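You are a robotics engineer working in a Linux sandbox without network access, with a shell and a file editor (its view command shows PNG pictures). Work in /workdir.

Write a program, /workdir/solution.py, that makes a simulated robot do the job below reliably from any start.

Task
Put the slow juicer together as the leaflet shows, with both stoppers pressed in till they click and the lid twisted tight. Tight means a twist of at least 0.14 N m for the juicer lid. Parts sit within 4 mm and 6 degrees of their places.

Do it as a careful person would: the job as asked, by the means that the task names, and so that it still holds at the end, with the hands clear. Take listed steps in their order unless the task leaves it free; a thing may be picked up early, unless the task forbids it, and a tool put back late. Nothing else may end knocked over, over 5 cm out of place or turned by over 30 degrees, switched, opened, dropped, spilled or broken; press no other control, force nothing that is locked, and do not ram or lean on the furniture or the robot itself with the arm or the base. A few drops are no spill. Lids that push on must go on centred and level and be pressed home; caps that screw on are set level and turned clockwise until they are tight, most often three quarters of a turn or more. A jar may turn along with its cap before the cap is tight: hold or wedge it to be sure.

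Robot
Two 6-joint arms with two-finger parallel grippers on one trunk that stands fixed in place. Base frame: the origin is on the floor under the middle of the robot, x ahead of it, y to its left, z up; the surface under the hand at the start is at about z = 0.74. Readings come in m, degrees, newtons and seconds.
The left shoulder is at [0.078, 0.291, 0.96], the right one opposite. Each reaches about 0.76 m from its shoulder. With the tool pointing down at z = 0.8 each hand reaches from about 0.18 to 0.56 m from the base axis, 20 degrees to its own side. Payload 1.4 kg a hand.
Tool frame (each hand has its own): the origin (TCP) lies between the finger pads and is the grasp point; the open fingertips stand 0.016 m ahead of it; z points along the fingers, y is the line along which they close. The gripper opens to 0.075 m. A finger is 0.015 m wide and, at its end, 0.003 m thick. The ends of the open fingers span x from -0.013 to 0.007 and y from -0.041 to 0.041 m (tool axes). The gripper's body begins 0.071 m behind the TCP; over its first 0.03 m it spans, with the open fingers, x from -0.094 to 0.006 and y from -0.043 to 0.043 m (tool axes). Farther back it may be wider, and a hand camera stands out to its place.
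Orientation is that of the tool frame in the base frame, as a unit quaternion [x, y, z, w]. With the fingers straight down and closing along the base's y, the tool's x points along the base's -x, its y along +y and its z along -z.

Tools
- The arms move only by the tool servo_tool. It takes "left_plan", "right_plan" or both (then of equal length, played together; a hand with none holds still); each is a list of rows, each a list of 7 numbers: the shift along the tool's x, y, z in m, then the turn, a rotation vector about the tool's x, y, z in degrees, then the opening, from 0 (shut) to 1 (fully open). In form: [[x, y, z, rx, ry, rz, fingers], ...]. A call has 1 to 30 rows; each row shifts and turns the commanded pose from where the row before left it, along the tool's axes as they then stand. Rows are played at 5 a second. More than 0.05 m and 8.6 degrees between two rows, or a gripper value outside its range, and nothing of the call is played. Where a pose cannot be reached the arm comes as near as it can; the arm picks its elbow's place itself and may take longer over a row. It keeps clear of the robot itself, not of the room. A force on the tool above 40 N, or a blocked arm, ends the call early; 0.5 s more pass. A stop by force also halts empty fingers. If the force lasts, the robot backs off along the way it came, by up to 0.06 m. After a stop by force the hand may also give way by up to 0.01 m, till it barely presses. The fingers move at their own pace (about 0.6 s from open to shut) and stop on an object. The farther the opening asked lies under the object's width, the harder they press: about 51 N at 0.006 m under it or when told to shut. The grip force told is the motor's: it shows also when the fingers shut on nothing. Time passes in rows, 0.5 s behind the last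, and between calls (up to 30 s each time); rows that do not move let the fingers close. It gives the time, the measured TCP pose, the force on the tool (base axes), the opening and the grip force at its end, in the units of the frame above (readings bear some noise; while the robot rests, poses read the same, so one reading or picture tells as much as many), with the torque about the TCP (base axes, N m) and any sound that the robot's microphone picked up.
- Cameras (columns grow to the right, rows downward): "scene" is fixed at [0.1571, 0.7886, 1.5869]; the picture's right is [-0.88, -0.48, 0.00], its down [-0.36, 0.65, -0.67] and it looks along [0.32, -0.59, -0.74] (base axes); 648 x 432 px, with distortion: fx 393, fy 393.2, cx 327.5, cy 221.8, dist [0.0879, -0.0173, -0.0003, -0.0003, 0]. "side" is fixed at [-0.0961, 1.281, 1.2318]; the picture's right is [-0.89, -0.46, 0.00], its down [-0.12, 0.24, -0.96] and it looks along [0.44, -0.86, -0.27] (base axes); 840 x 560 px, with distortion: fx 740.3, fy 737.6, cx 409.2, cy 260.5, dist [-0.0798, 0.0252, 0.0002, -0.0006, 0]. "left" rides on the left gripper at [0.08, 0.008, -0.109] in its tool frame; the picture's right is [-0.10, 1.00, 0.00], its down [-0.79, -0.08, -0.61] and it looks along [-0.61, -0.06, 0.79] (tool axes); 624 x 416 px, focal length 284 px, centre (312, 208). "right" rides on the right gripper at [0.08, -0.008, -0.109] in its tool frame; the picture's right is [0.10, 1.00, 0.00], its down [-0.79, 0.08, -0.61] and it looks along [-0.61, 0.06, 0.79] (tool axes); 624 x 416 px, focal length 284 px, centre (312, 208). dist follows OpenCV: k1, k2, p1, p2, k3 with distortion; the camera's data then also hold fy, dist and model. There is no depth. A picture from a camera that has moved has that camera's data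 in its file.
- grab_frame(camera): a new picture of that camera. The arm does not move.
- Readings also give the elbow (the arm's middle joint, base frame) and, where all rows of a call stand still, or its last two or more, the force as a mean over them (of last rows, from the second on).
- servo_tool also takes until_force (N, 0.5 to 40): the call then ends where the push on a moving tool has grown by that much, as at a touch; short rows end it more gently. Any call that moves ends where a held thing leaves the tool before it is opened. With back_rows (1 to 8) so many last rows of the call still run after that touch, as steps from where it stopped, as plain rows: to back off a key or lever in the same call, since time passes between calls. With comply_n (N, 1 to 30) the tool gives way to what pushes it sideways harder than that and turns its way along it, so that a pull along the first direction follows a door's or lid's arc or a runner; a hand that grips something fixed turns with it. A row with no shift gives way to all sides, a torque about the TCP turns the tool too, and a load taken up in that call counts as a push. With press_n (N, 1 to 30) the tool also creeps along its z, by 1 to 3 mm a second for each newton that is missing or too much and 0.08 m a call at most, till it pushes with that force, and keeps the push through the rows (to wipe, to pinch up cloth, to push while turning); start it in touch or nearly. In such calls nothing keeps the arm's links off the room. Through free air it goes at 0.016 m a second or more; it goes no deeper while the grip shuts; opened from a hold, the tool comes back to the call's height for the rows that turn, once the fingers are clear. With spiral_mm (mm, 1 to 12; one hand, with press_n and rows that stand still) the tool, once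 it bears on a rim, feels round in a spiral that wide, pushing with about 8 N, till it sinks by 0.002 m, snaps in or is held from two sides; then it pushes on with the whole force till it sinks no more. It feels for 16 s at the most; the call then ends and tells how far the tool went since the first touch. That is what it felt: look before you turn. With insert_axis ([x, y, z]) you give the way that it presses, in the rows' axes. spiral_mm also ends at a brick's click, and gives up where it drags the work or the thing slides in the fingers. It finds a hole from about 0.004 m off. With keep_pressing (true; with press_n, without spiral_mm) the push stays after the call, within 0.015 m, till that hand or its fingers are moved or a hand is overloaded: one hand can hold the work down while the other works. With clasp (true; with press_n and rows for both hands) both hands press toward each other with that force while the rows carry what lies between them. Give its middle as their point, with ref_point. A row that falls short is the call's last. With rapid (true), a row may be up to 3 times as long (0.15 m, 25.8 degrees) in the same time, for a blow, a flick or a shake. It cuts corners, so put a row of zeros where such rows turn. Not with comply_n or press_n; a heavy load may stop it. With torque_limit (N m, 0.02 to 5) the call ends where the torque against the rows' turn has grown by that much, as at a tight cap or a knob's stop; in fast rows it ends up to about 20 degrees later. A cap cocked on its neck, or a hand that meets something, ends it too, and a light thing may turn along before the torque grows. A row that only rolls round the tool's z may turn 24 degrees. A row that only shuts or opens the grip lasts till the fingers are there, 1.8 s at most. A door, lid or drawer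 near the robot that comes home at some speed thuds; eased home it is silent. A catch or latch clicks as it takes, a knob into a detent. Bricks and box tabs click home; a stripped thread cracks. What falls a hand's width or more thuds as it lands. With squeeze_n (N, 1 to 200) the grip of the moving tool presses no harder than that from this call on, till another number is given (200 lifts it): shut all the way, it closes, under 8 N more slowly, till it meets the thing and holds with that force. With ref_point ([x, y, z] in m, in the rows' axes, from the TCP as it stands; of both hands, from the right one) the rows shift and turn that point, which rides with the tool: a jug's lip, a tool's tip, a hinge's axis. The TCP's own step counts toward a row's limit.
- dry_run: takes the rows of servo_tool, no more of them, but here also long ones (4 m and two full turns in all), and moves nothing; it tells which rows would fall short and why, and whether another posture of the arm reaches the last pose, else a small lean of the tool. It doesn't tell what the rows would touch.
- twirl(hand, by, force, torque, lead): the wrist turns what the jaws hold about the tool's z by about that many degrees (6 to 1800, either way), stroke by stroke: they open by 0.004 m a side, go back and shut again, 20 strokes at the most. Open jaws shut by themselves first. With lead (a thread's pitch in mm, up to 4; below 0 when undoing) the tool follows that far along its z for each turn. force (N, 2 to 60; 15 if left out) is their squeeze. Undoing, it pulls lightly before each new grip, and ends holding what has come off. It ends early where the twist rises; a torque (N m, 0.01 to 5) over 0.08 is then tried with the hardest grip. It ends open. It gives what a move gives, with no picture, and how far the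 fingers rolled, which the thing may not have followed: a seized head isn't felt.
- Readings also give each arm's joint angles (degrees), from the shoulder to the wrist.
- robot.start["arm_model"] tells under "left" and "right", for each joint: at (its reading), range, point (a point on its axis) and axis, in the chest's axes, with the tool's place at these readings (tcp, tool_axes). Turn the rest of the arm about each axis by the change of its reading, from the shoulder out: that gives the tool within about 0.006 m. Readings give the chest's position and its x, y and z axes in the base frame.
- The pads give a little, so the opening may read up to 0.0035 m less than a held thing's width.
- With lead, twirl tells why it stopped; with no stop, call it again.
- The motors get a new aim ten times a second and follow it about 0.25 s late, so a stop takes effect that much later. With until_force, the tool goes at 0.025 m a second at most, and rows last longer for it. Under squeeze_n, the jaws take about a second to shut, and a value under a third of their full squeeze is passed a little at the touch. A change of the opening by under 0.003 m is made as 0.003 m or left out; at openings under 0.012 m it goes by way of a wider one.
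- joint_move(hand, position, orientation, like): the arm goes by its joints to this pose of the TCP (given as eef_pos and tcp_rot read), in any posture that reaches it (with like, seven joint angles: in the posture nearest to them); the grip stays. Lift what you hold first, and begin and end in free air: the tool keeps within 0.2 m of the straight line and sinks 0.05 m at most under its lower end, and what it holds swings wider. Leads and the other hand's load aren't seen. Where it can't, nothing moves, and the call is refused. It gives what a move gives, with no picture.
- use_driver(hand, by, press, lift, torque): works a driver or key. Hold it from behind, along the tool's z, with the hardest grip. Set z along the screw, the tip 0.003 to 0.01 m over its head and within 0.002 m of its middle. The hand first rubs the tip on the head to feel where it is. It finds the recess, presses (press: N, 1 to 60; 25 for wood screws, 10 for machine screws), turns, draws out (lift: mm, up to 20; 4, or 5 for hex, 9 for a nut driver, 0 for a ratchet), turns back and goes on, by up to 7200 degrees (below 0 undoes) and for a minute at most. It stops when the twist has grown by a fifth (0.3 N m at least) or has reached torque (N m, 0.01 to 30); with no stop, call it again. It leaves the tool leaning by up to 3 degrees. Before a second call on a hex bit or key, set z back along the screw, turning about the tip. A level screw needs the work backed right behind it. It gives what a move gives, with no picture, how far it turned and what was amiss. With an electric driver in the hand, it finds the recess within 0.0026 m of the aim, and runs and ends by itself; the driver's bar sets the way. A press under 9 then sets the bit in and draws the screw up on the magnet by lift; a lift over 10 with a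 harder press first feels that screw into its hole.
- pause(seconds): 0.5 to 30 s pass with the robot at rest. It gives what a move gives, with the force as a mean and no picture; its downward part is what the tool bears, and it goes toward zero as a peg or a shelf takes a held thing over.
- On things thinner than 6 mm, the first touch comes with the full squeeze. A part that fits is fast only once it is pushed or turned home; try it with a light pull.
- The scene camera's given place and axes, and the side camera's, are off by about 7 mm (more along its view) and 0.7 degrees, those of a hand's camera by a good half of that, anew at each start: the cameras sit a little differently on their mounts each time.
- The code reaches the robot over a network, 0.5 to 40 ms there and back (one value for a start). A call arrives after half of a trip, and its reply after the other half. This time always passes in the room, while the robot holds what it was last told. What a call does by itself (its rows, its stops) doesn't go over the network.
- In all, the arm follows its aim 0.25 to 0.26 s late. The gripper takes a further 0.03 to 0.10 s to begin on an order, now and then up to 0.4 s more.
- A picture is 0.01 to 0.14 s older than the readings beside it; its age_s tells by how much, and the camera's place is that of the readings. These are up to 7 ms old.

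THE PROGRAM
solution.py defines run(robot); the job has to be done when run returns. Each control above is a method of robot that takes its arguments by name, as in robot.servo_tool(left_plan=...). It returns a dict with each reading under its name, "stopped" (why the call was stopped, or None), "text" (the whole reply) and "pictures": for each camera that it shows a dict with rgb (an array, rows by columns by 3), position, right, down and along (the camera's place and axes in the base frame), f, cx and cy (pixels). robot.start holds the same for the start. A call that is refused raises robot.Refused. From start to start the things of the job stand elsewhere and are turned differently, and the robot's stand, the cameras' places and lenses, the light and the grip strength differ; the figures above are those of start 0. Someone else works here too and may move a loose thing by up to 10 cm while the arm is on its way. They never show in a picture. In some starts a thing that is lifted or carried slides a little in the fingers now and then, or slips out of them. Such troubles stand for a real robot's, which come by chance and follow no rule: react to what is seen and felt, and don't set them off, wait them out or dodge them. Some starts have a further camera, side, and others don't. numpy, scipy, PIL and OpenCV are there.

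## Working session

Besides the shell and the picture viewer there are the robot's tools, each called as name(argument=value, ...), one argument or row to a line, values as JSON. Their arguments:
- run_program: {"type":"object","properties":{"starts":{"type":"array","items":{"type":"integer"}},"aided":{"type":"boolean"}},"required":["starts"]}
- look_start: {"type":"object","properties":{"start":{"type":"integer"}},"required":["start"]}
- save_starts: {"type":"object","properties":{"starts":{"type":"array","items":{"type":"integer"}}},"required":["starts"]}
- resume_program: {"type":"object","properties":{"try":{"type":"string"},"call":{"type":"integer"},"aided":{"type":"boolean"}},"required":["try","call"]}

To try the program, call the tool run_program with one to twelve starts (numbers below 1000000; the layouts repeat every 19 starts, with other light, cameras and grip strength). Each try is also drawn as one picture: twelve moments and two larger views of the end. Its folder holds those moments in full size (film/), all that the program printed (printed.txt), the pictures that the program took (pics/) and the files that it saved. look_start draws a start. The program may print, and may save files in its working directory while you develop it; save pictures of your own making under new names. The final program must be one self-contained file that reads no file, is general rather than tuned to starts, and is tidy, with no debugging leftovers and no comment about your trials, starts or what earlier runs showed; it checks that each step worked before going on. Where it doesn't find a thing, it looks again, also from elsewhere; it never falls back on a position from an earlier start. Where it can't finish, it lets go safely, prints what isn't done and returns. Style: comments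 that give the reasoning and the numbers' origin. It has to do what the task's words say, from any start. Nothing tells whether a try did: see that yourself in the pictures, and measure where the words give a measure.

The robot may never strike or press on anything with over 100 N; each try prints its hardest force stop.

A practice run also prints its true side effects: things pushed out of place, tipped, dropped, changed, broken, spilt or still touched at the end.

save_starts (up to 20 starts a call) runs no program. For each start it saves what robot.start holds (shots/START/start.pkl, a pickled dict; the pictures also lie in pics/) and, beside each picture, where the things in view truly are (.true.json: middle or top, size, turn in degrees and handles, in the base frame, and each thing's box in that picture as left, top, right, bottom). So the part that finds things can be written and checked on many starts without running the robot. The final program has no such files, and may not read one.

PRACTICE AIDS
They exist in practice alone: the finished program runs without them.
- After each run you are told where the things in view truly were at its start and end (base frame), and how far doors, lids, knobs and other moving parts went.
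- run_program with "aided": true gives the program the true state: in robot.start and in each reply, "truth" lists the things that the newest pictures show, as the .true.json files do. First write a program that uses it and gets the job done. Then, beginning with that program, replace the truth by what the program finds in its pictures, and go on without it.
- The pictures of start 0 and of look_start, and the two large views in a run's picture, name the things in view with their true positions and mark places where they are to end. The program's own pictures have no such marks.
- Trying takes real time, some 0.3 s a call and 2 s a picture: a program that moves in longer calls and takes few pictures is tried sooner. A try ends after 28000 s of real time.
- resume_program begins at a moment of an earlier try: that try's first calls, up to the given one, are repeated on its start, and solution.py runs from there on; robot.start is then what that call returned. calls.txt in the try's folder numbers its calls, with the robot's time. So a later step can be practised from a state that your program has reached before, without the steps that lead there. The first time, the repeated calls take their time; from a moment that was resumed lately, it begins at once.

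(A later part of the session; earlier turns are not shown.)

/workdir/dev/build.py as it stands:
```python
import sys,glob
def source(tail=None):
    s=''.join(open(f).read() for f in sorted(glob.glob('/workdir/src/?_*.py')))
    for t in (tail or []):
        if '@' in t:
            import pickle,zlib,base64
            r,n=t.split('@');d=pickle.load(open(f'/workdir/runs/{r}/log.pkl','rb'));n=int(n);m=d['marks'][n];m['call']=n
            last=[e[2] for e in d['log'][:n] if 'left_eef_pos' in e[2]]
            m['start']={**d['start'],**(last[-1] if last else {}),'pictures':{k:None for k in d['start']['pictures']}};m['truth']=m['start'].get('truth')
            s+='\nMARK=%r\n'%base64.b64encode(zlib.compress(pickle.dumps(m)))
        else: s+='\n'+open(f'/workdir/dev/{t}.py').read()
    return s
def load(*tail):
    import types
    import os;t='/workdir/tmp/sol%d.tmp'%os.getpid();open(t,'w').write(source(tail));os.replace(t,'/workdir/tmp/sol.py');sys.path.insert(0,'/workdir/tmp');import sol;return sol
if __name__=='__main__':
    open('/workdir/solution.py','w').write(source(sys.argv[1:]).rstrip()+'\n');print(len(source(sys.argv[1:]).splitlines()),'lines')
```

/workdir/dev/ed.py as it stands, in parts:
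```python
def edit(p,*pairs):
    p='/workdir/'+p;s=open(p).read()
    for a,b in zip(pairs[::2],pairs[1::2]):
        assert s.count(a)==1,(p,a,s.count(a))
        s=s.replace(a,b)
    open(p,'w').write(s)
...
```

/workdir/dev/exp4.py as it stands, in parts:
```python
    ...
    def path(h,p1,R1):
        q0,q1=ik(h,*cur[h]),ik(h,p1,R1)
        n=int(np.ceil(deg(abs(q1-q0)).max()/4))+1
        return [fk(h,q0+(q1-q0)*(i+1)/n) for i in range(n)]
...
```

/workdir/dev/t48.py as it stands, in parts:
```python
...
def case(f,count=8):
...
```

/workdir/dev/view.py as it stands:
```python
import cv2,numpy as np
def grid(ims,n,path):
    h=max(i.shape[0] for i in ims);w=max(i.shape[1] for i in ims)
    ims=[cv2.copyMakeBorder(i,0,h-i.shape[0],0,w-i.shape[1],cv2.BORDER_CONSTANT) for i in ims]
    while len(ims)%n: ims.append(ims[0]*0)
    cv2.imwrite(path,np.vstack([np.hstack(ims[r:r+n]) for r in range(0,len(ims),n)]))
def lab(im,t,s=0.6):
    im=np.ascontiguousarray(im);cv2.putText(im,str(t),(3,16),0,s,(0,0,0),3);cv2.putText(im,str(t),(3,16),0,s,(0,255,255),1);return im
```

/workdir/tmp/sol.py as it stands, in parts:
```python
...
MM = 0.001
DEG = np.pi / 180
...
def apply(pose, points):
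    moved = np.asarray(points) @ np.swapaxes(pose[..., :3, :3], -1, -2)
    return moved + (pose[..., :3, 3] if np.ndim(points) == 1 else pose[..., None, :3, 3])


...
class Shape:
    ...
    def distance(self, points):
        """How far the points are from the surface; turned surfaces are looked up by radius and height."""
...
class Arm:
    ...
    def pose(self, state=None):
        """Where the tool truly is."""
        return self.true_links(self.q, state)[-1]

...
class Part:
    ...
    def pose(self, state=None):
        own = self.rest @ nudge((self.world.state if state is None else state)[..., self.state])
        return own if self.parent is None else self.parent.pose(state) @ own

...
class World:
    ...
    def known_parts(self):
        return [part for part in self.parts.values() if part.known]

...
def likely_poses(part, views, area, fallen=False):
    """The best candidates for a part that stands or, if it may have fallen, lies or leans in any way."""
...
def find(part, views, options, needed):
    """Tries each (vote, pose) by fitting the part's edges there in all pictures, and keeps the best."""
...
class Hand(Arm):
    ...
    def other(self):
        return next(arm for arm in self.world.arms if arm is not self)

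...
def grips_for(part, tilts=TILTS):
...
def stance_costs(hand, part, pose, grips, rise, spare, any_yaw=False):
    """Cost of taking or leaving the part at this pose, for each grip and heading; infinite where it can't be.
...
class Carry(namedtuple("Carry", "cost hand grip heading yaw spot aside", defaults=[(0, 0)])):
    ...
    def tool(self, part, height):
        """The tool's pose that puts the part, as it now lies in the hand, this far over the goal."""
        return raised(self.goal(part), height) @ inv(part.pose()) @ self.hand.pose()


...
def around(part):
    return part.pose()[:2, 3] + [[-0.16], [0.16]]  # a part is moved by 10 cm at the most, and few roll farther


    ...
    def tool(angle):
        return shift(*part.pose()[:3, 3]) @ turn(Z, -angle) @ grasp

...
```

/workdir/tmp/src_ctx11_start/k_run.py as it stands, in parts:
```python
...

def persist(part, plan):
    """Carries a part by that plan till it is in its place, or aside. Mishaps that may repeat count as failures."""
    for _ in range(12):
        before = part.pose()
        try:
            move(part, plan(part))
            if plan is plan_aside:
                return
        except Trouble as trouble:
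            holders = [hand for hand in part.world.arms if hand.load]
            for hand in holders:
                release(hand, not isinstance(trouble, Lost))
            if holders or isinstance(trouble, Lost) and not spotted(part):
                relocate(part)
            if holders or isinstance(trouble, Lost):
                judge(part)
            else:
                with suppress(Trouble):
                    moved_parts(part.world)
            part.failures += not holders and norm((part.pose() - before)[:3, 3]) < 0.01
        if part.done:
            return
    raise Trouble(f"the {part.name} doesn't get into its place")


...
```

```bash
cd /workdir/dev && cat > t53.py <<'E'
from t48 import *
globals().update({k:v for k,v in vars(S).items() if not k.startswith('__')})
np.set_printoptions(precision=3,suppress=True,linewidth=170)
for pat in sys.argv[1:]:
    W,p,views,T,last=case(glob.glob('/workdir/tmp/cases/*%s*'%pat)[0],8)
    find(p,views,likely_poses(p,views,around(p),True),.3)
    P=p.pose();print(pat,'foot',P[:3,3],'axis',P[:3,2])
    for q in W.known_parts():
        d=q.shape.distance(apply(inv(q.pose())@P,p.shape.skin)).min()
        if q is not p and d<.08: print('  near',q.name,round(d*1000),q.pose()[:2,3])
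    grips=grips_for(p,np.arange(-175,180,10)*DEG)
    for h in W.arms:
        for spare,rise in((9,.04),(4,.04),(9,.015)):
            c=stance_costs(h,p,P,grips,rise,spare*MM)
            g,hh=np.nonzero(np.isfinite(c))
            print(' ',h.name,spare,rise,len(g),sorted({(round(grips[i].width*1000),int(round(np.arctan2(grips[i].tool[0,2],-grips[i].tool[2,2])/DEG))) for i in g})[:30])
E
OMP_NUM_THREADS=1 timeout 550 python3 t53.py 036_start18_0053 036_start2_0053
```

```text
036_start18_0053 foot [0.259 0.139 0.765] axis [ 0.986 -0.164  0.029]
  near screen 4 [0.324 0.06 ]
  left 9 0.04 1 [(52, 95)]
  left 4 0.04 2 [(52, 85), (52, 95)]
  left 9 0.015 1 [(52, 95)]
  right 9 0.04 0 []
  right 4 0.04 1 [(52, -85)]
  right 9 0.015 0 []
036_start2_0053 foot [0.155 0.056 0.766] axis [ 0.076 -0.996  0.041]
  left 9 0.04 0 []
  left 4 0.04 0 []
  left 9 0.015 0 []
  right 9 0.04 0 []
  right 4 0.04 0 []
  right 9 0.015 0 []
```

```bash
cd /workdir && python3 - <<'E'
import sys;sys.path.insert(0,'dev')
from ed import *
edit('src/k_run.py','''def persist(part, plan):''','''def make_room(part):
    """Moves the nearest loose part aside, if it is so near that it may be in the fingers' way."""
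    skin = apply(part.pose(), part.shape.skin)
    gaps = {other: other.shape.distance(apply(inv(other.pose()), skin)).min() for other in part.world.known_parts()
            if other.step and other.parent is None and other is not part}
    if min(gaps.values(), default=1) < 0.04:
        with suppress(Trouble):
            persist(min(gaps, key=gaps.get), plan_aside, 2)


def persist(part, plan, tries=12):''','''    for _ in range(12):
        before = part.pose()''','''    for _ in range(tries):
        before = part.pose()''','''            part.failures += not holders and norm((part.pose() - before)[:3, 3]) < 0.01
''','''            part.failures += not holders and norm((part.pose() - before)[:3, 3]) < 0.01
            if isinstance(trouble, NoWay) and plan is plan_carry and part.failures > 1:
                make_room(part)
''')
E
cat dev/aid.py dev/rec.py dev/trace.py; python3 dev/build.py aid rec trace
```

```text
NAMES={'juicer base':'base','juice cup':'juice cup','pulp cup':'pulp cup','cup sieve':'sieve','juicer bowl':'bowl','shaft seal':'seal','wiper cage':'cage','juicing screen':'screen','auger':'auger','hopper':'hopper','pusher':'pusher','juicer lid':'lid'}
np.set_printoptions(precision=1,suppress=True,linewidth=220)
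def true_poses(truth):
    out={};st=['pulp stopper','juice stopper']
    for t in truth:
        n=st.pop(0) if t['name']=='spout stopper' else NAMES.get(t['name'])
        if n: out[n]=shift(t['centre'][0],t['centre'][1],t['foot_top_z'][0])@turn(Z,t['yaw']*DEG)
    return out
def draw_fits(rgb,fits,z=1.5):
    im=cv2.resize(rgb[:,:,::-1],None,fx=z,fy=z,interpolation=cv2.INTER_CUBIC)
    for f in fits:
        if not hasattr(f,'edges'): continue
        uv=f.edges.view.pixels(apply(f.pose,f.edges.points))
        for u,c,w in zip(uv,f.credit,f.edges.weights):
            cv2.circle(im,tuple(np.round(((u+.5)*z-.5)*4).astype(int).tolist()),3,(0,0,255) if c<.25 else (0,255,0) if w==1 else (255,255,0),-1,cv2.LINE_AA,2)
        cv2.putText(im,'%.2f'%f.quality,tuple((uv.mean(0)*z).astype(int).tolist()),0,.5,(0,255,255) if getattr(f,'good',1) else (255,0,255),1)
    return im
import pickle,time
class Rec:
    """records replies; gives the truth for printing"""
    def __init__(s,robot,say=print):
        s.Refused=getattr(robot,'Refused',KeyError);s.say=say;s.robot=robot;s.start=robot.start;s.log=[];s.truth=robot.start.get('truth');s.n=0;s.pic=0;s.marks={}
    def __getattr__(s,name):
        f=getattr(s.robot,name)
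        def call(**k):
            r=f(**k);s.n+=1
            if r.get('pictures'): s.pic+=1
            if r.get('truth'): s.truth=r['truth']
            odd={a:b for a,b in r.items() if not a.startswith(('left_','right_')) and 'allow a turn' not in a and not a.startswith('stop') and a not in('taken','time','text','pictures','truth','stopped','chest position','chest axes')}
            if odd or r.get('stopped'): s.say('   [%d]'%s.n,(r.get('stopped') or '')[:90],odd or '')
            c={a:b for a,b in r.items() if a!='pictures'}
            c['pictures']={n:{a:(cv2.imencode('.png',b)[1] if a=='rgb' else b) for a,b in p.items()} for n,p in r.get('pictures',{}).items()}
            s.log.append((name,k,c));return r
        return call
    def save(s,**more): pickle.dump(dict(start=s.start,log=s.log,marks=s.marks,**more),open('log.pkl','wb'))
def true_of(rec,part):
    ts=[t for t in rec.truth if NAMES.get(t['name'])==part.name or ('stopper' in part.name and 'stopper' in t['name'])]
    return min(ts,key=lambda t:norm(np.array(t['centre'])-part.pose()[:3,3])) if ts else None
def report(rec,part,tag='',fit=None,hand=None):
    b=part.world.base;s='%-9s [%d]'%(tag,rec.n)
    st=step_between(seat_of(part),part.pose()) if part.step else np.zeros(6)
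    d=part.pose()[:3,3]-seat_of(part)[:3,3]
    s+=' est-seat %s lean %.1f'%(d*1000,lean_of(part.pose())/DEG) if norm(d[:2])<.03 else ''
    if rec.truth:
        t,tb=true_of(rec,part),true_of(rec,b)
        if t and tb:
            e=apply(part.pose(),[0,0,part.shape.height/2])-apply(b.pose(),[0,0,.0785])-(np.array(t['centre'])-tb['centre'])
            s+=' err %s true foot %.0f tilt %s yaw %s'%(e*1000,(t['foot_top_z'][0]-TABLE)*1000,t['tilt'],t['yaw'])
    if fit is not None: s+=' q %.2f n %d jar %.0f'%(fit.quality,fit.support,getattr(fit,'jar',-1))
    if hand: s+=' gap %.1f F %s'%(hand.gap*1000,hand.force.round(0))
    print(s)

def mark(rec,W):
    nm=lambda p:p and p.name
    rec.marks[rec.n]=dict(state=W.state.copy(),cov=W.covariance.copy(),table=W.table,
        parts={n:dict({k:v for k,v in vars(p).items() if k not in('world','shape','step','parent')},parent=nm(p.parent)) for n,p in W.parts.items()},
        arms={a.name:dict(aim=a.aim,opening=a.opening,q_seen=a.q_seen,load=nm(a.load)) for a in W.arms})
def restore(rec):
    import base64,zlib
    m=pickle.loads(zlib.decompress(base64.b64decode(MARK)));rec.n=m['call'];rec.log=[('x',{},{'pictures':{}})]*rec.n
    rec.start=dict(m['start'],**{k:v for k,v in rec.start.items() if k!='pictures'});rec.truth=rec.truth or m['truth']
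    W=World(rec);W.table=m['table'];W.state=m['state'];W.covariance=m['cov'];by={**W.parts,**{a.name:a for a in W.arms},None:None}
    for n,d in m['parts'].items(): vars(W.parts[n]).update(d,parent=by[d['parent']])
    for a in W.arms: d=m['arms'][a.name];vars(a).update(d,load=by[d['load']])
    return W
# development tail: records everything and prints a compact trace
import traceback
REC=None;OUT=[]
def say(*a): OUT.append(' '.join(str(x) for x in a))
def terr(part):
    if not REC.truth or part.name=='leaflet': return ''
    t,tb=true_of(REC,part),true_of(REC,part.world.base)
    if not(t and tb): return ''
    e=apply(part.pose(),[0,0,part.shape.height/2])-apply(part.world.base.pose(),[0,0,.0785])-(np.array(t['centre'])-tb['centre'])
    return ' err%s foot%.0f tilt%s'%(np.round(e*1000).astype(int),(t['foot_top_z'][0]-TABLE)*1000,t['tilt'])
def where(part):
    if not part.step: return terr(part)
    d=offset_of(part)
    return (' off%s lean%.0f'%(d*1000,lean_of(part.pose())/DEG) if norm(d[:2])<.03 else ' at%s'%np.round((part.pose()[:3,3]-[0,0,TABLE])*1000))+terr(part)
def spy(name,after=None,before=None):
    f=globals()[name]
    def g(*a,**k):
        if before: before(*a,**k)
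        try: r=f(*a,**k)
        except Trouble as e:
            if not getattr(e,'told',0): say('  !!',REC.n,name,type(e).__name__,e);e.told=1
            raise
        if after: after(r,*a,*k.values())
        return r
    globals()[name]=g
    for k_,v in FINISH.items():
        if v is f: FINISH[k_]=g
_fit=World.fit_part
def fit_part(s,view,part,loose=0,shaded=False):
    f=_fit(s,view,part,loose,shaded);part.last='q%.2f n%d j%.0f L%d%s'%(f.quality,f.support,getattr(f,'jar',-1),loose,'S'*shaded);return f
World.fit_part=fit_part
spy('plan_carry',lambda c,p:say('==',REC.n,p.name,c.hand.name,'tilt%.0f cost%.1f'%(np.arccos(-c.grip.tool[2,2])/DEG,c.cost),'' if c.spot is None else 'via %s'%(c.spot[:2,3]*1000)))
spy('confirm',lambda r,h,p:say('    look',REC.n,p.last,where(p),'gap%.1f'%(h.gap*1000)))
spy('inspect',lambda r,h,p:say('    seen',REC.n,p.last,where(p)))
spy('confirm_held',lambda r,h,p:say('    held',REC.n,p.last,where(p),'gap%.1f'%(h.gap*1000)))
spy('descend',lambda r,p,c,rest:say('  descend',REC.n,r,'aside',np.array(c.aside)*1000,'F',c.hand.force.round(0)))
spy('relocate',lambda r,p:say('  relocated',REC.n,p.name,where(p)))
spy('spotted',lambda r,p:say('  spotted',REC.n,p.name,r,p.missed,where(p)))
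spy('check_table')
spy('seek',lambda r,p,*a:say('  sought',REC.n,p.name,where(p),'lean%.0f'%(lean_of(p.pose())/DEG)))
spy('move',lambda r,p,c:say('  moved',REC.n,p.name,p.done))
spy('persist',None,lambda p,f:mark(REC,p.world))
spy('bring_within_reach',None,lambda w:mark(REC,w))
spy('plan_aside',lambda c,p:say('==',REC.n,p.name,c.hand.name,'aside cost%.1f'%c.cost,c.spot[:2,3]*1000))
spy('plan_draw',lambda d,w:say('==',REC.n,'draw side',d.side,d.way,len(d.moves)-1,[p.name for p in d.in_way],'over%.0f'%(overreach(w,w.base.pose())*1000)))
spy('pull',lambda r,b,d:say('  pulled',REC.n,b.pose()[:2,3]*1000,'%.0f'%(yaw_of(b.pose())/DEG),'over%.0f'%(overreach(b.world,b.pose())*1000),REC.truth and [true_of(REC,b)[k] for k in('centre','yaw')]))
for n_ in('push_seal_home','click_stopper','key_auger','tighten_lid'): spy(n_,lambda r,p,c:say('  finished',REC.n,r,where(p),'F',c.hand.force.round(0),'T',c.hand.torque*10))
for n_ in('take','bring','let_go','survey','plan_way_out'): spy(n_)
_run=run
def brief():
    """one line for the console"""
    s=[]
    for l in OUT:
        w=l.split()
        if s and w[0]=='!!' and s[-1].endswith(' '.join(w[4:])[:60]+']') and s[-1].startswith('['+w[1]): continue
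        if w[0]=='spotted': s.append('(%s%s)'%(w[2][:3],'+' if 'True' in w else '-'))
        elif w[0]=='!!': s.append('[%s %s]'%(w[1],' '.join(w[4:])[:60]))
        elif w[0]=='descend' and w[2]=='False': s.append('x')
        elif w[0]=='moved': s.append(''.join(x[:3] for x in w[2:-1])+('' if w[-1]=='True' else '?'))
        elif w[0] in('sought','CRASH','pulled'): s.append('<%s>'%' '.join(w[:4]))
    return ' '.join(s)
def run(robot):
    global REC
    REC=Rec(robot,say);t0=time.time()
    try:
        if 'MARK' in globals(): resumed(restore(REC))
        else: _run(REC)
    except Trouble as e: say('END',e)
    except Exception: say('CRASH',traceback.format_exc()[-900:]);print(OUT[-1][-500:])
    REC.save();open('trace.txt','w').write('\n'.join(OUT)+'\n')
    print(brief());print(verdict(),'| calls',REC.n,'real %.0f cpu %.0f'%(time.time()-t0,time.process_time()))
def resumed(W):
    if not W.parts['pulp cup'].done: bring_within_reach(W)
    for n in STEPS:
        if not W.parts[n].done: persist(W.parts[n],plan_carry)
def verdict():
    """the end by the truth: parts that are off their seats"""
    T={}
    for r in [REC.start]+[e[2] for e in REC.log]:
        seen=r.get('truth') or [];st=[t for t in seen if 'stopper' in t['name']]
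        for t in seen:
            if t['name'] in NAMES: T[NAMES[t['name']]]=t
        if len(st)==2: T['s']=st
    if 'base' not in T: return ''
    b=T['base'];B=shift(b['centre'][0],b['centre'][1],TABLE)@turn(Z,b['yaw']*DEG);out=[]
    mid={'pulp cup':(-98.6,55),'juice cup':(98.6,55),'sieve':(98.6,96),'bowl':(0,154),'seal':(0,133),'cage':(0,162),'screen':(0,168),'auger':(0,181),'lid':(0,227.3),'hopper':(0,287),'pusher':(0,279)}
    items=[(n,T[n],m) for n,m in mid.items() if n in T]+[('stopper',t,(79.9*np.sign(apply(inv(B),t['centre'])[0]),156)) for t in T.get('s',[])]
    for n,t,(x,z) in items:
        e=apply(inv(B),t['centre'])*1000-[x,0,z];yaw=wrap((t['yaw']-b['yaw'])*DEG,np.pi*(2 if n=='bowl' else 1))/DEG if n in('bowl','cage') else 0
        if norm(e)>2.8 or t['tilt']>3 or abs(yaw)>3.5: out.append('%s%s t%s y%.0f'%(n,e,t['tilt'],yaw))
    return 'OFF '+'; '.join(out[:3]) if out else 'all seated'
2322 lines
```

```bash
cd /workdir && sed -i "s/spy('persist',None,lambda p,f:mark/spy('persist',None,lambda p,*a:mark/" dev/trace.py && python3 dev/build.py aid rec trace && df -h . | tail -1 && du -sh runs
```

```text
2322 lines
/dev/vda        252G  5.3G   76G   7% /
3.4G	runs
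```

run_program(
  starts=[115,117,120,123,124,127],
  aided=true,
)

```text
start 115: the program ran to its end; ended at 924 s after 704 calls; force stops 0; side effects: none; picture: runs/037_start115/film.png
truly, at the start (base frame, m): juicer base middle [0.55, 0.101, 0.818], turned 5.0 degrees; juice cup middle [0.422, -0.285, 0.783], turned -109.0 degrees; pulp cup middle [0.383, 0.234, 0.783], turned 15.0 degrees; cup sieve middle [0.35, 0.155, 0.752], turned -90.0 degrees; juicer bowl middle [0.602, 0.351, 0.769], turned -140.0 degrees; shaft seal middle [0.329, -0.094, 0.744], turned -48.0 degrees; wiper cage middle [0.407, 0.432, 0.773], turned -82.0 degrees; juicing screen middle [0.414, 0.619, 0.779], turned 107.0 degrees; auger middle [0.42, -0.039, 0.784], turned -65.0 degrees; hopper middle [0.631, -0.296, 0.762], turned 136.0 degrees; pusher middle [0.418, -0.127, 0.788], turned -78.0 degrees; spout stopper middle [0.351, 0.094, 0.75], turned -50.0 degrees; spout stopper middle [0.336, -0.148, 0.75], turned 129.0 degrees; juicer lid middle [0.622, -0.065, 0.792], turned -91.0 degrees
truly, at the end (base frame, m): juicer base middle [0.512, 0.103, 0.818], turned 4.0 degrees; juice cup middle [0.612, 0.109, 0.795], turned -104.0 degrees; pulp cup middle [0.415, 0.096, 0.795], turned 8.0 degrees; cup sieve middle [0.612, 0.107, 0.836], turned -96.0 degrees; juicer bowl middle [0.512, 0.103, 0.894], turned 3.0 degrees; wiper cage middle [0.512, 0.102, 0.902], turned -177.0 degrees; juicing screen middle [0.512, 0.103, 0.908], turned 20.0 degrees; auger middle [0.513, 0.103, 0.921], turned -61.0 degrees; hopper middle [0.513, 0.102, 1.027], turned 23.0 degrees; pusher middle [0.512, 0.103, 1.019], turned -56.0 degrees; spout stopper middle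 [0.592, 0.106, 0.896], turned 3.0 degrees; spout stopper middle [0.432, 0.099, 0.896], turned 171.0 degrees; juicer lid middle [0.512, 0.103, 0.967], turned 92.0 degrees
sie? juisto? <pulled 127 [505.1 104.5]> pulcup juicup sie? sie bow? bow sea cag scr aug pulsto juisto [526 a part has slipped out of the fingers] <sought 544 lid at[610.> lid [621 a part has slipped out of the fingers] <sought 636 hopper at[620.> hop pus
OFF sieve[ 1.4 -3.  -0. ] t0 y0 | calls 704 real 1321 cpu 154

start 117: the program ran to its end; ended at 811 s after 600 calls; force stops 0; side effects: none; picture: runs/037_start117/film.png
truly, at the start (base frame, m): juicer base middle [0.591, 0.053, 0.818], turned 81.0 degrees; juice cup middle [0.537, -0.389, 0.783], turned 9.0 degrees; pulp cup middle [0.364, 0.409, 0.783], turned 143.0 degrees; cup sieve middle [0.365, 0.072, 0.752], turned 155.0 degrees; juicer bowl middle [0.635, 0.39, 0.769], turned 83.0 degrees; shaft seal middle [0.396, 0.172, 0.744], turned 93.0 degrees; wiper cage middle [0.472, 0.267, 0.773], turned 1.0 degrees; juicing screen middle [0.488, 0.419, 0.779], turned -59.0 degrees; auger middle [0.411, -0.051, 0.784], turned -10.0 degrees; hopper middle [0.674, -0.428, 0.762], turned 18.0 degrees; pusher middle [0.482, -0.238, 0.788], turned -87.0 degrees; spout stopper middle [0.457, 0.132, 0.75], turned 123.0 degrees; spout stopper middle [0.37, -0.132, 0.75], turned 34.0 degrees; juicer lid middle [0.655, -0.26, 0.792], turned 88.0 degrees
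truly, at the end (base frame, m): juicer base middle [0.569, 0.057, 0.818], turned 91.0 degrees; juice cup middle [0.566, 0.154, 0.795], turned 42.0 degrees; pulp cup middle [0.572, -0.04, 0.795], turned 115.0 degrees; cup sieve middle [0.566, 0.155, 0.836], turned 147.0 degrees; juicer bowl middle [0.57, 0.057, 0.894], turned 91.0 degrees; wiper cage middle [0.569, 0.057, 0.902], turned -88.0 degrees; juicing screen middle [0.569, 0.058, 0.908], turned -104.0 degrees; auger middle [0.569, 0.058, 0.922], turned -23.0 degrees; hopper middle [0.57, 0.058, 1.027], turned 64.0 degrees; pusher middle [0.57, 0.057, 1.019], turned -66.0 degrees; spout stopper middle [0.571, -0.023, 0.896], turned 136.0 degrees; spout stopper middle [0.568, 0.137, 0.896], turned 25.0 degrees; juicer lid middle [0.57, 0.057, 0.967], turned -81.0 degrees
<pulled 67 [559.5 59.7]> pulcup? pulcup (pul-) juicup? juicup sie bow sea cag scr aug pulsto juisto lid hop pus
all seated | calls 600 real 1210 cpu 155

start 120: the program ran to its end; ended at 704 s after 554 calls; force stops 0; side effects: none; picture: runs/037_start120/film.png
truly, at the start (base frame, m): juicer base middle [0.576, 0.033, 0.818], turned -91.0 degrees; juice cup middle [0.443, -0.534, 0.783], turned -170.0 degrees; pulp cup middle [0.36, 0.111, 0.783], turned -91.0 degrees; cup sieve middle [0.315, -0.059, 0.752], turned -167.0 degrees; juicer bowl middle [0.642, 0.364, 0.769], turned 32.0 degrees; shaft seal middle [0.324, 0.234, 0.744], turned 161.0 degrees; wiper cage middle [0.421, 0.222, 0.773], turned -91.0 degrees; juicing screen middle [0.385, 0.356, 0.779], turned -26.0 degrees; auger middle [0.43, -0.047, 0.784], turned -174.0 degrees; hopper middle [0.658, -0.494, 0.762], turned -163.0 degrees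; pusher middle [0.348, -0.333, 0.788], turned -80.0 degrees; spout stopper middle [0.394, 0.045, 0.75], turned 42.0 degrees; spout stopper middle [0.407, -0.367, 0.75], turned -1.0 degrees; juicer lid middle [0.563, -0.188, 0.792], turned -93.0 degrees
truly, at the end (base frame, m): juicer base middle [0.562, 0.057, 0.818], turned -86.0 degrees; juice cup middle [0.569, -0.04, 0.795], turned -76.0 degrees; pulp cup middle [0.556, 0.154, 0.795], turned -117.0 degrees; cup sieve middle [0.569, -0.039, 0.836], turned -153.0 degrees; juicer bowl middle [0.562, 0.058, 0.894], turned -88.0 degrees; wiper cage middle [0.561, 0.058, 0.902], turned -85.0 degrees; juicing screen middle [0.561, 0.058, 0.908], turned -78.0 degrees; auger middle [0.561, 0.057, 0.921], turned 157.0 degrees; hopper middle [0.562, 0.059, 1.027], turned -116.0 degrees; pusher middle [0.562, 0.058, 1.019], turned -36.0 degrees; spout stopper middle [0.559, 0.138, 0.896], turned 23.0 degrees; spout stopper middle [0.565, -0.022, 0.896], turned 1.0 degrees; juicer lid middle [0.562, 0.058, 0.967], turned 52.0 degrees
<pulled 68 [564.4 59.3]> (cag+) pulcup juicup sie bow sea cag scr aug pulsto (bas-) juisto lid hop pus
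OFF stopper[-1.1  2.7  0. ] t0 y0 | calls 554 real 1100 cpu 99

start 123: the program ran to its end; ended at 758 s after 589 calls; force stops 0; side effects: none; picture: runs/037_start123/film.png
truly, at the start (base frame, m): juicer base middle [0.57, -0.01, 0.818], turned -90.0 degrees; juice cup middle [0.56, -0.396, 0.783], turned -105.0 degrees; pulp cup middle [0.751, 0.002, 0.783], turned 51.0 degrees; cup sieve middle [0.416, 0.004, 0.752], turned 71.0 degrees; juicer bowl middle [0.739, 0.33, 0.769], turned 42.0 degrees; shaft seal middle [0.402, -0.34, 0.744], turned -1.0 degrees; wiper cage middle [0.429, 0.241, 0.773], turned -107.0 degrees; juicing screen middle [0.451, 0.371, 0.779], turned -80.0 degrees; auger middle [0.418, -0.12, 0.784], turned 9.0 degrees; hopper middle [0.414, -0.235, 0.762], turned -35.0 degrees; pusher middle [0.369, -0.404, 0.788], turned 49.0 degrees; spout stopper middle [0.454, -0.407, 0.75], turned 59.0 degrees; spout stopper middle [0.539, -0.256, 0.75], turned -150.0 degrees; juicer lid middle [0.656, -0.27, 0.792], turned -6.0 degrees
truly, at the end (base frame, m): juicer base middle [0.57, -0.01, 0.818], turned -90.0 degrees; juice cup middle [0.571, -0.108, 0.795], turned -34.0 degrees; pulp cup middle [0.57, 0.087, 0.795], turned -8.0 degrees; cup sieve middle [0.571, -0.107, 0.836], turned 81.0 degrees; juicer bowl middle [0.571, -0.009, 0.894], turned -91.0 degrees; wiper cage middle [0.57, -0.009, 0.902], turned -92.0 degrees; juicing screen middle [0.57, -0.01, 0.908], turned -123.0 degrees; auger middle [0.57, -0.01, 0.923], turned -22.0 degrees; hopper middle [0.571, -0.009, 1.027], turned 2.0 degrees; pusher middle [0.571, -0.008, 1.019], turned 140.0 degrees; spout stopper middle [0.572, 0.071,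 0.896], turned 88.0 degrees; spout stopper middle [0.569, -0.089, 0.896], turned -110.0 degrees; juicer lid middle [0.571, -0.009, 0.967], turned -156.0 degrees
pulcup (lid-) <sought 91 lid at[> [91 the lid had to be looked for] juicup sie bow? bow [212 no hand can take the seal to its place] [214 no hand can take the seal to its place] sea cag scr x aug pulsto? pulsto juisto lid hop pus
OFF seal[0. 0. 2.] t9 y0 | calls 589 real 1134 cpu 131

start 124: the program ran to its end; ended at 808 s after 652 calls; force stops 0; side effects: none; picture: runs/037_start124/film.png
truly, at the start (base frame, m): juicer base middle [0.549, 0.17, 0.818], turned 5.0 degrees; juice cup middle [0.407, -0.197, 0.783], turned -62.0 degrees; pulp cup middle [0.318, 0.246, 0.783], turned -34.0 degrees; cup sieve middle [0.344, 0.061, 0.752], turned -75.0 degrees; juicer bowl middle [0.53, 0.393, 0.769], turned -171.0 degrees; shaft seal middle [0.366, -0.106, 0.744], turned 148.0 degrees; wiper cage middle [0.331, 0.37, 0.773], turned 70.0 degrees; juicing screen middle [0.335, 0.601, 0.779], turned -145.0 degrees; auger middle [0.405, -0.358, 0.784], turned -77.0 degrees; hopper middle [0.548, -0.307, 0.762], turned -163.0 degrees; pusher middle [0.374, -0.03, 0.788], turned -5.0 degrees; spout stopper middle [0.555, 0.052, 0.75], turned -156.0 degrees; spout stopper middle [0.476, 0.017, 0.75], turned 45.0 degrees; juicer lid middle [0.533, -0.142, 0.792], turned 14.0 degrees
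truly, at the end (base frame, m): juicer base middle [0.513, 0.178, 0.818], turned 3.0 degrees; juice cup middle [0.612, 0.182, 0.795], turned -49.0 degrees; pulp cup middle [0.415, 0.173, 0.795], turned -32.0 degrees; cup sieve middle [0.611, 0.182, 0.836], turned -33.0 degrees; juicer bowl middle [0.514, 0.178, 0.894], turned 2.0 degrees; wiper cage middle [0.514, 0.178, 0.902], turned 0.0 degrees; juicing screen middle [0.514, 0.178, 0.908], turned 149.0 degrees; auger middle [0.513, 0.178, 0.922], turned 5.0 degrees; hopper middle [0.514, 0.178, 1.027], turned -98.0 degrees; pusher middle [0.514, 0.178, 1.019], turned 18.0 degrees; spout stopper middle [0.434, 0.176, 0.896], turned -164.0 degrees; spout stopper middle [0.593, 0.18, 0.896], turned 77.0 degrees; juicer lid middle [0.514, 0.178, 0.967], turned -124.0 degrees
<pulled 70 [511.1 178.5]> pulcup juicup [131 the sieve isn't where it was] (sie-) <sought 150 sieve at[294.> sie bow? (cag-) bow (cag-) (cag-) sea (cag-) cag scr aug? aug pulsto juisto lid hop? hop pus
all seated | calls 652 real 1201 cpu 140

start 127: the program ran to its end; ended at 732 s after 578 calls; force stops 0; side effects: none; picture: runs/037_start127/film.png
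truly, at the start (base frame, m): juicer base middle [0.57, -0.01, 0.818], turned -90.0 degrees; juice cup middle [0.473, -0.426, 0.783], turned -97.0 degrees; pulp cup middle [0.355, 0.111, 0.783], turned -87.0 degrees; cup sieve middle [0.427, -0.126, 0.752], turned -100.0 degrees; juicer bowl middle [0.807, 0.211, 0.769], turned 78.0 degrees; shaft seal middle [0.684, -0.133, 0.744], turned -140.0 degrees; wiper cage middle [0.482, 0.232, 0.773], turned 115.0 degrees; juicing screen middle [0.406, 0.391, 0.779], turned 70.0 degrees; auger middle [0.354, -0.284, 0.784], turned -87.0 degrees; hopper middle [0.63, -0.432, 0.762], turned 108.0 degrees; pusher middle [0.387, -0.418, 0.788], turned -179.0 degrees; spout stopper middle [0.336, -0.122, 0.75], turned -151.0 degrees; spout stopper middle [0.359, 0.018, 0.75], turned 104.0 degrees; juicer lid middle [0.527, -0.26, 0.792], turned -170.0 degrees
truly, at the end (base frame, m): juicer base middle [0.552, -0.033, 0.818], turned -97.0 degrees; juice cup middle [0.54, -0.13, 0.795], turned -24.0 degrees; pulp cup middle [0.565, 0.064, 0.795], turned -124.0 degrees; cup sieve middle [0.539, -0.131, 0.836], turned -68.0 degrees; juicer bowl middle [0.552, -0.032, 0.894], turned -98.0 degrees; wiper cage middle [0.552, -0.032, 0.902], turned 81.0 degrees; juicing screen middle [0.551, -0.033, 0.908], turned 19.0 degrees; auger middle [0.552, -0.032, 0.921], turned -92.0 degrees; hopper middle [0.552, -0.031, 1.027], turned 152.0 degrees; pusher middle [0.553, -0.031, 1.019], turned -156.0 degrees; spout stopper middle [0.564, 0.047, 0.896], turned -150.0 degrees; spout stopper middle [0.541, -0.111, 0.896], turned 106.0 degrees; juicer lid middle [0.552, -0.032, 0.967], turned 32.0 degrees
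<pulled 68 [550.8 -27.7]> pulcup juicup sie bow? bow sea? sea cag scr aug pulsto juisto lid hop pus
all seated | calls 578 real 1072 cpu 113
```

```bash
cd /workdir && grep -n "" runs/037_start123/trace.txt | sed -n '28,110p'
```

```text
28:  moved 121 juice cup True
29:== 121 sieve right tilt35 cost1.2 
30:    look 123 q0.69 n184 j2 L1  at[411.   3.  -0.] err[ 0  0 -1] foot0 tilt0 gap74.8
31:    look 127 q0.65 n202 j3 L1  at[410.   3.  -0.] err[ 0  0 -1] foot0 tilt0 gap74.8
32:    look 130 q0.55 n218 j2 L1  at[410.   3.  -0.] err[ 0  0 -1] foot0 tilt0 gap74.8
33:    held 134 q0.57 n189 j0 L1  at[410.   2.  39.] err[-1  0 -1] foot38 tilt1 gap56.5
34:    held 136 q0.55 n190 j0 L1  off[-0.5 -1.8 30.8] lean1 err[ 0 -1 -1] foot114 tilt1 gap56.5
35:    held 141 q0.53 n190 j0 L1  off[-0.9  0.2  8.8] lean1 err[-1 -1 -2] foot93 tilt0 gap56.5
36:    held 145 q0.51 n189 j0 L1  off[ 0.   0.4 -0.2] lean0 err[-1 -2 -1] foot84 tilt0 gap56.5
37:  descend 145 True aside [0. 0.] F [ 1. -0.  0.]
38:    seen 149 q0.67 n190 j0 L1  off[ 0.5  0.4 -0.2] lean0 err[-1 -2 -1] foot83 tilt0
39:  moved 149 sieve True
40:== 149 bowl left tilt45 cost9.6 via [640. 340.]
41:    look 152 q0.52 n244 j1 L1  at[735. 330.  -0.] err[ 1  1 -1] foot0 tilt0 gap21.6
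42:    look 156 q0.54 n266 j1 L1  at[735. 330.  -0.] err[ 1  1 -1] foot0 tilt0 gap21.6
43:    look 159 q0.54 n268 j2 L1  at[735. 330.  -0.] err[ 1  1 -1] foot0 tilt0 gap21.6
44:    held 163 q0.63 n271 j8 L1  at[727. 327.  33.] err[1 0 2] foot28 tilt1 gap4.0
45:    held 165 q0.57 n272 j1 L1  at[637. 342.  30.] err[2 1 1] foot26 tilt2 gap4.0
46:    held 170 q0.53 n273 j1 L1  at[638. 341.   9.] err[ 1  1 -1] foot7 tilt1 gap4.0
47:    held 174 q0.50 n273 j0 L1  at[642. 340.   0.] err[ 1  0 -2] foot0 tilt1 gap4.0
48:  descend 174 True aside [0. 0.] F [-0.  1.  1.]
49:    seen 178 q0.48 n238 j1 L1  at[642. 341.   0.] err[ 1  2 -1] foot0 tilt0
50:  moved 178 bowl False
51:== 178 bowl left tilt40 cost4.7 
52:    look 180 q0.54 n215 j1 L1  at[642. 341.   0.] err[ 1  2 -1] foot0 tilt0 gap20.9
53:    look 184 q0.53 n258 j4 L1  at[642. 341.  -0.] err[ 0  2 -1] foot0 tilt0 gap20.9
54:    look 187 q0.52 n252 j3 L1  at[642. 342.  -0.] err[ 0  2 -1] foot0 tilt0 gap20.9
55:    held 193 q0.57 n250 j14 L1  at[636. 339.  37.] err[ 1  2 -1] foot36 tilt1 gap3.5
56:    held 195 q0.56 n224 j1 L1  off[-3.5  3.7 42. ] lean2 err[ 0 -1 -1] foot165 tilt1 gap3.5
57:    held 200 q0.55 n221 j1 L1  off[-2.2  1.6 39.8] lean1 err[ 1  0 -1] foot164 tilt1 gap3.5
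58:    held 208 q0.55 n170 j2 L1  off[0.2 0.3 0.2] lean1 err[ 0 -1  0] foot125 tilt0 gap3.5
59:  descend 208 True aside [0. 0.] F [ 2. -1.  2.]
60:    seen 212 q0.50 n175 j1 L1  off[ 0.3  0.5 -0.3] lean1 err[ 0  0 -1] foot125 tilt0
61:  moved 212 bowl True
62:== 212 seal left tilt30 costinf 
63:  !! 212 take NoWay no hand can take the seal to its place
64:== 214 seal left tilt28 costinf 
65:  !! 214 take NoWay no hand can take the seal to its place
66:== 216 seal right tilt34 cost8.6 
67:    look 219 q0.75 n61 j2 L1  at[ 396. -343.    0.] err[-1 -1 -1] foot0 tilt0 gap44.2
68:    look 223 q0.71 n66 j1 L1  at[ 396. -343.    0.] err[-1 -1 -1] foot0 tilt0 gap44.2
69:    look 226 q0.63 n66 j1 L1  at[ 396. -343.    0.] err[-1 -1 -1] foot0 tilt0 gap44.2
70:    held 230 q0.54 n43 j2 L1  at[ 396. -343.   39.] err[ 0 -2 -1] foot39 tilt0 gap25.5
71:    held 232 q0.57 n43 j2 L1  off[-2.  -1.4 68.8] lean0 err[ 3  2 -2] foot199 tilt1 gap25.5
72:    held 237 q0.61 n46 j2 L1  off[ 0.8  2.1 37.5] lean1 err[ 2  0 -2] foot168 tilt1 gap25.5
73:    held 241 q0.38 n50 j24 L1  off[ 0.3  1.  21.3] lean1 err[ 2  0 -2] foot149 tilt13 gap26.2
74:  descend 241 True aside [0. 0.] F [-1. -1.  0.]
75:  finished 248 True  off[ -4.9  -2.4 -10.9] lean2 err[ -4  -2 -14] foot128 tilt11 F [-1. -1. 22.] T [-0.5  0.3  0.4]
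76:    seen 252 q0.43 n51 j4 L1  off[-0.6  0.3  0.5] lean1 err[ 1  0 -2] foot129 tilt9
77:  moved 252 seal True
78:== 252 cage left tilt45 cost2.9 
79:    look 255 q0.64 n413 j2 L1  at[423. 241.   0.] err[ 0  2 -1] foot0 tilt0 gap22.4
80:    look 259 q0.59 n512 j1 L1  at[423. 242.   0.] err[ 0  2 -1] foot0 tilt0 gap22.4
81:    look 262 q0.55 n603 j1 L1  at[423. 242.   0.] err[ 0  2 -1] foot0 tilt0 gap22.4
82:    held 266 q0.57 n600 j0 L1  at[423. 242.  40.] err[ 0  2 -1] foot39 tilt0 gap3.3
83:    held 268 q0.61 n370 j1 L1  off[-0.4  1.6 71.6] lean1 err[-1  1  0] foot200 tilt1 gap3.3
84:    held 273 q0.62 n378 j1 L1  off[-0.3  0.9 60.4] lean0 err[0 1 0] foot189 tilt1 gap3.3
85:    held 285 q0.47 n415 j3 L1  off[-0.4 -0.2  0.6] lean0 err[0 1 0] foot129 tilt1 gap3.3
86:  descend 285 True aside [0. 0.] F [ 1. -2.  0.]
87:    seen 289 q0.58 n314 j0 L1  off[ 0.1 -0.3  0.6] lean0 err[-1  1  0] foot129 tilt0
88:  moved 289 cage True
89:== 289 screen left tilt50 cost5.0 
90:    look 291 q0.83 n201 j2 L1  at[445. 372.  -0.] err[ 0  2 -1] foot0 tilt0 gap21.1
91:    look 295 q0.81 n256 j1 L1  at[445. 372.  -0.] err[ 0  2 -1] foot0 tilt0 gap21.1
92:    look 298 q0.82 n269 j1 L1  at[445. 372.  -0.] err[ 0  2 -1] foot0 tilt0 gap21.1
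93:    held 302 q0.85 n278 j1 L1  at[444. 370.  38.] err[ 1  2 -1] foot37 tilt1 gap3.1
94:    held 304 q0.77 n278 j1 L1  off[-1.8  1.9 78.8] lean1 err[ 0  1 -1] foot208 tilt0 gap3.1
95:    held 309 q0.74 n202 j0 L1  off[-1.1 -0.  35.5] lean0 err[ 0  1 -1] foot165 tilt0 gap3.1
96:    held 317 q0.65 n176 j1 L1  off[ 0.4 -0.5 -0.7] lean0 err[ 1  1 -1] foot129 tilt0 gap3.1
97:  descend 317 True aside [0. 0.] F [-4.  2. -1.]
98:    seen 321 q0.68 n136 j0 L1  off[-0.3 -0.4 -0.2] lean0 err[ 0  1 -1] foot129 tilt0
99:  moved 321 screen True
100:== 321 auger right tilt60 cost3.9 
101:    look 324 q0.71 n33 j1 L1  at[ 412. -122.   -0.] err[-1 -1 -1] foot0 tilt0 gap34.5
102:    look 328 q0.75 n30 j1 L1  at[ 412. -122.   -0.] err[-1 -1 -1] foot0 tilt0 gap34.5
103:    look 331 q0.66 n54 j3 L1  at[ 412. -123.   -0.] err[-1 -1 -1] foot0 tilt0 gap34.5
104:    held 335 q0.44 n30 j0 L1  at[ 407. -126.   34.] err[-1  0 -1] foot33 tilt1 gap17.2
105:    held 337 q0.57 n28 j2 L1  off[-5.6 -2.8 81.6] lean2 err[ 0 -1 -1] foot218 tilt2 gap17.2
106:    held 342 q0.70 n13 j0 L1  off[-3.  -1.4 27. ] lean2 err[-1 -1 -2] foot164 tilt1 gap17.2
107:    held 346 q0.70 n12 j0 L1  off[-0.7 -0.7 14.8] lean1 err[-1  0 -2] foot152 tilt1 gap17.2
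108:  descend 346 True aside [0. 0.] F [ 0. -1.  0.]
109:    held 357 q0.71 n12 j0 L1  off[ 0.6 -1.3  3.3] lean1 err[ 0 -1 -1] foot141 tilt1 gap17.2
110:  descend 357 False aside [0 0] F [-2.  0.  1.]
```

```bash
cd /workdir && for s in 115 117 120 124 127; do echo "--- $s"; awk '/^== [0-9]+ seal/{p=1} /^== [0-9]+ cage/{p=0} p' runs/037_start$s/trace.txt | grep -v "look\|held"; done; cat dev/calls.py dev/pics.py
```

```text
--- 115
== 307 seal left tilt25 cost3.1 
  descend 331 True aside [0. 0.] F [ 2. -1.  5.]
  finished 338 True  off[-4.8  0.3 -9.1] lean1 err[ -5   0 -10] foot129 tilt0 F [ 3. -1. 22.] T [-1.3  1.4 -0.3]
    seen 342 q0.57 n50 j1 L1  off[-0.6  0.  -0. ] lean1 err[-1  0 -1] foot129 tilt0
  moved 342 seal True
--- 117
== 246 seal left tilt30 cost5.7 
  descend 270 True aside [0. 0.] F [ 3. -2.  1.]
  finished 277 True  off[ -4.3   2.5 -10.5] lean2 err[ -3   2 -11] foot129 tilt1 F [ 2. -2. 20.] T [ 0.5 -2.   0.5]
    seen 281 q0.47 n53 j1 L1  off[-0.8 -0.3  0.6] lean1 err[ 0 -1  0] foot129 tilt1
  moved 281 seal True
--- 120
== 193 seal left tilt30 cost4.1 
  descend 217 True aside [0. 0.] F [-6.  4. -1.]
  finished 224 True  off[-4.7  3.  -9.7] lean2 err[ -4   3 -10] foot129 tilt0 F [-1.  1. 23.] T [-0.4 -1.2  0.5]
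    seen 228 q0.43 n57 j1 L1  off[-0.8 -0.1  0.2] lean1 err[-1  0 -1] foot129 tilt0
  moved 228 seal True
--- 124
== 242 seal left tilt20 cost3.0 
  spotted 250 cage False 2  at[327. 371.   0.] err[-1  1 -1] foot0 tilt0
  spotted 267 cage False 3  at[327. 371.   0.] err[-1  1 -1] foot0 tilt0
  descend 274 True aside [0. 0.] F [ 3. -1.  5.]
  finished 281 True  off[-3.7  1.7 -7.1] lean1 err[-3  2 -8] foot129 tilt0 F [ 0.  0. 21.] T [-0.8 -1.3  0. ]
    seen 285 q0.66 n51 j1 L1  off[-0.6  0.3  0.1] lean1 err[ 0  0 -1] foot129 tilt0
  moved 285 seal True
--- 127
== 216 seal right tilt40 cost12.1 via [340. -20.]
  descend 241 True aside [0. 0.] F [-2. -1.  5.]
    seen 245 q0.66 n64 j1 L1  at[339. -19.   0.] err[ 0  1 -1] foot0 tilt0
  moved 245 seal False
== 245 seal right tilt30 cost5.9 
  descend 269 True aside [0. 0.] F [6. 3. 2.]
  finished 276 True  off[ -4.5  -0.6 -11.2] lean2 err[ -4  -1 -12] foot129 tilt0 F [ 1. -0. 22.] T [ 1.3 -0.5  0.1]
    seen 280 q0.48 n57 j1 L1  off[-0.9 -0.  -0. ] lean1 err[-1  0 -1] foot129 tilt0
  moved 280 seal True
import sys,pickle,numpy as np
np.set_printoptions(precision=1,suppress=True,linewidth=200)
d=pickle.load(open(f'runs/{sys.argv[1]}/log.pkl','rb'));a,b=int(sys.argv[2]),int(sys.argv[3]);names=sys.argv[4:]
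for i,(n,k,r) in enumerate(d['log'],1):
    if a<=i<=b:
        s='%d %s'%(i,n[:5])
        for h in('left','right'):
            if h+'_plan' in k: s+=' %s%d pos%s gap%.1f/%.0fN F%s Tz%.2f'%(h[0],len(k[h+'_plan']),(np.array(r[h+'_eef_pos'])-[0,0,.74])*1000,r[h+'_finger_gap']*1000,r[h+'_finger_force'],np.round(r[h+'_wrist_force']).astype(int),r[h+'_ft_torque'][2])
        for t in r.get('truth') or []:
            if any(x in t['name'] for x in names): s+=' | %s %s %.0f/%s y%.0f'%(t['name'][-5:],(np.array(t['centre'][:2])*1000).astype(int),(t['foot_top_z'][0]-.74)*1000,t['tilt'],t['yaw'])
        print(s,r.get('heard') or '',(r.get('stopped') or '')[15:60])
import sys,pickle,cv2,numpy as np;sys.path.insert(0,'dev')
from view import *
d=pickle.load(open(f'runs/{sys.argv[1]}/log.pkl','rb'));ims=[]
crop=eval(sys.argv[4]) if len(sys.argv)>4 else (0,624,0,416,1)
for i,(n,k,r) in enumerate(d['log'],1):
    if r['pictures'] and i in eval(sys.argv[2]):
        for c,p in r['pictures'].items():
            im=cv2.imdecode(p['rgb'],1)[:,:,::-1]
            if c in('left','right'): im=im[crop[2]:crop[3],crop[0]:crop[1]][::-1,::-1]
            ims.append(lab(cv2.resize(im,None,fx=crop[4],fy=crop[4],interpolation=cv2.INTER_CUBIC),f'{i} {c}'))
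grid(ims,int(sys.argv[3]),'tmp/a.png');print(len(ims))
```

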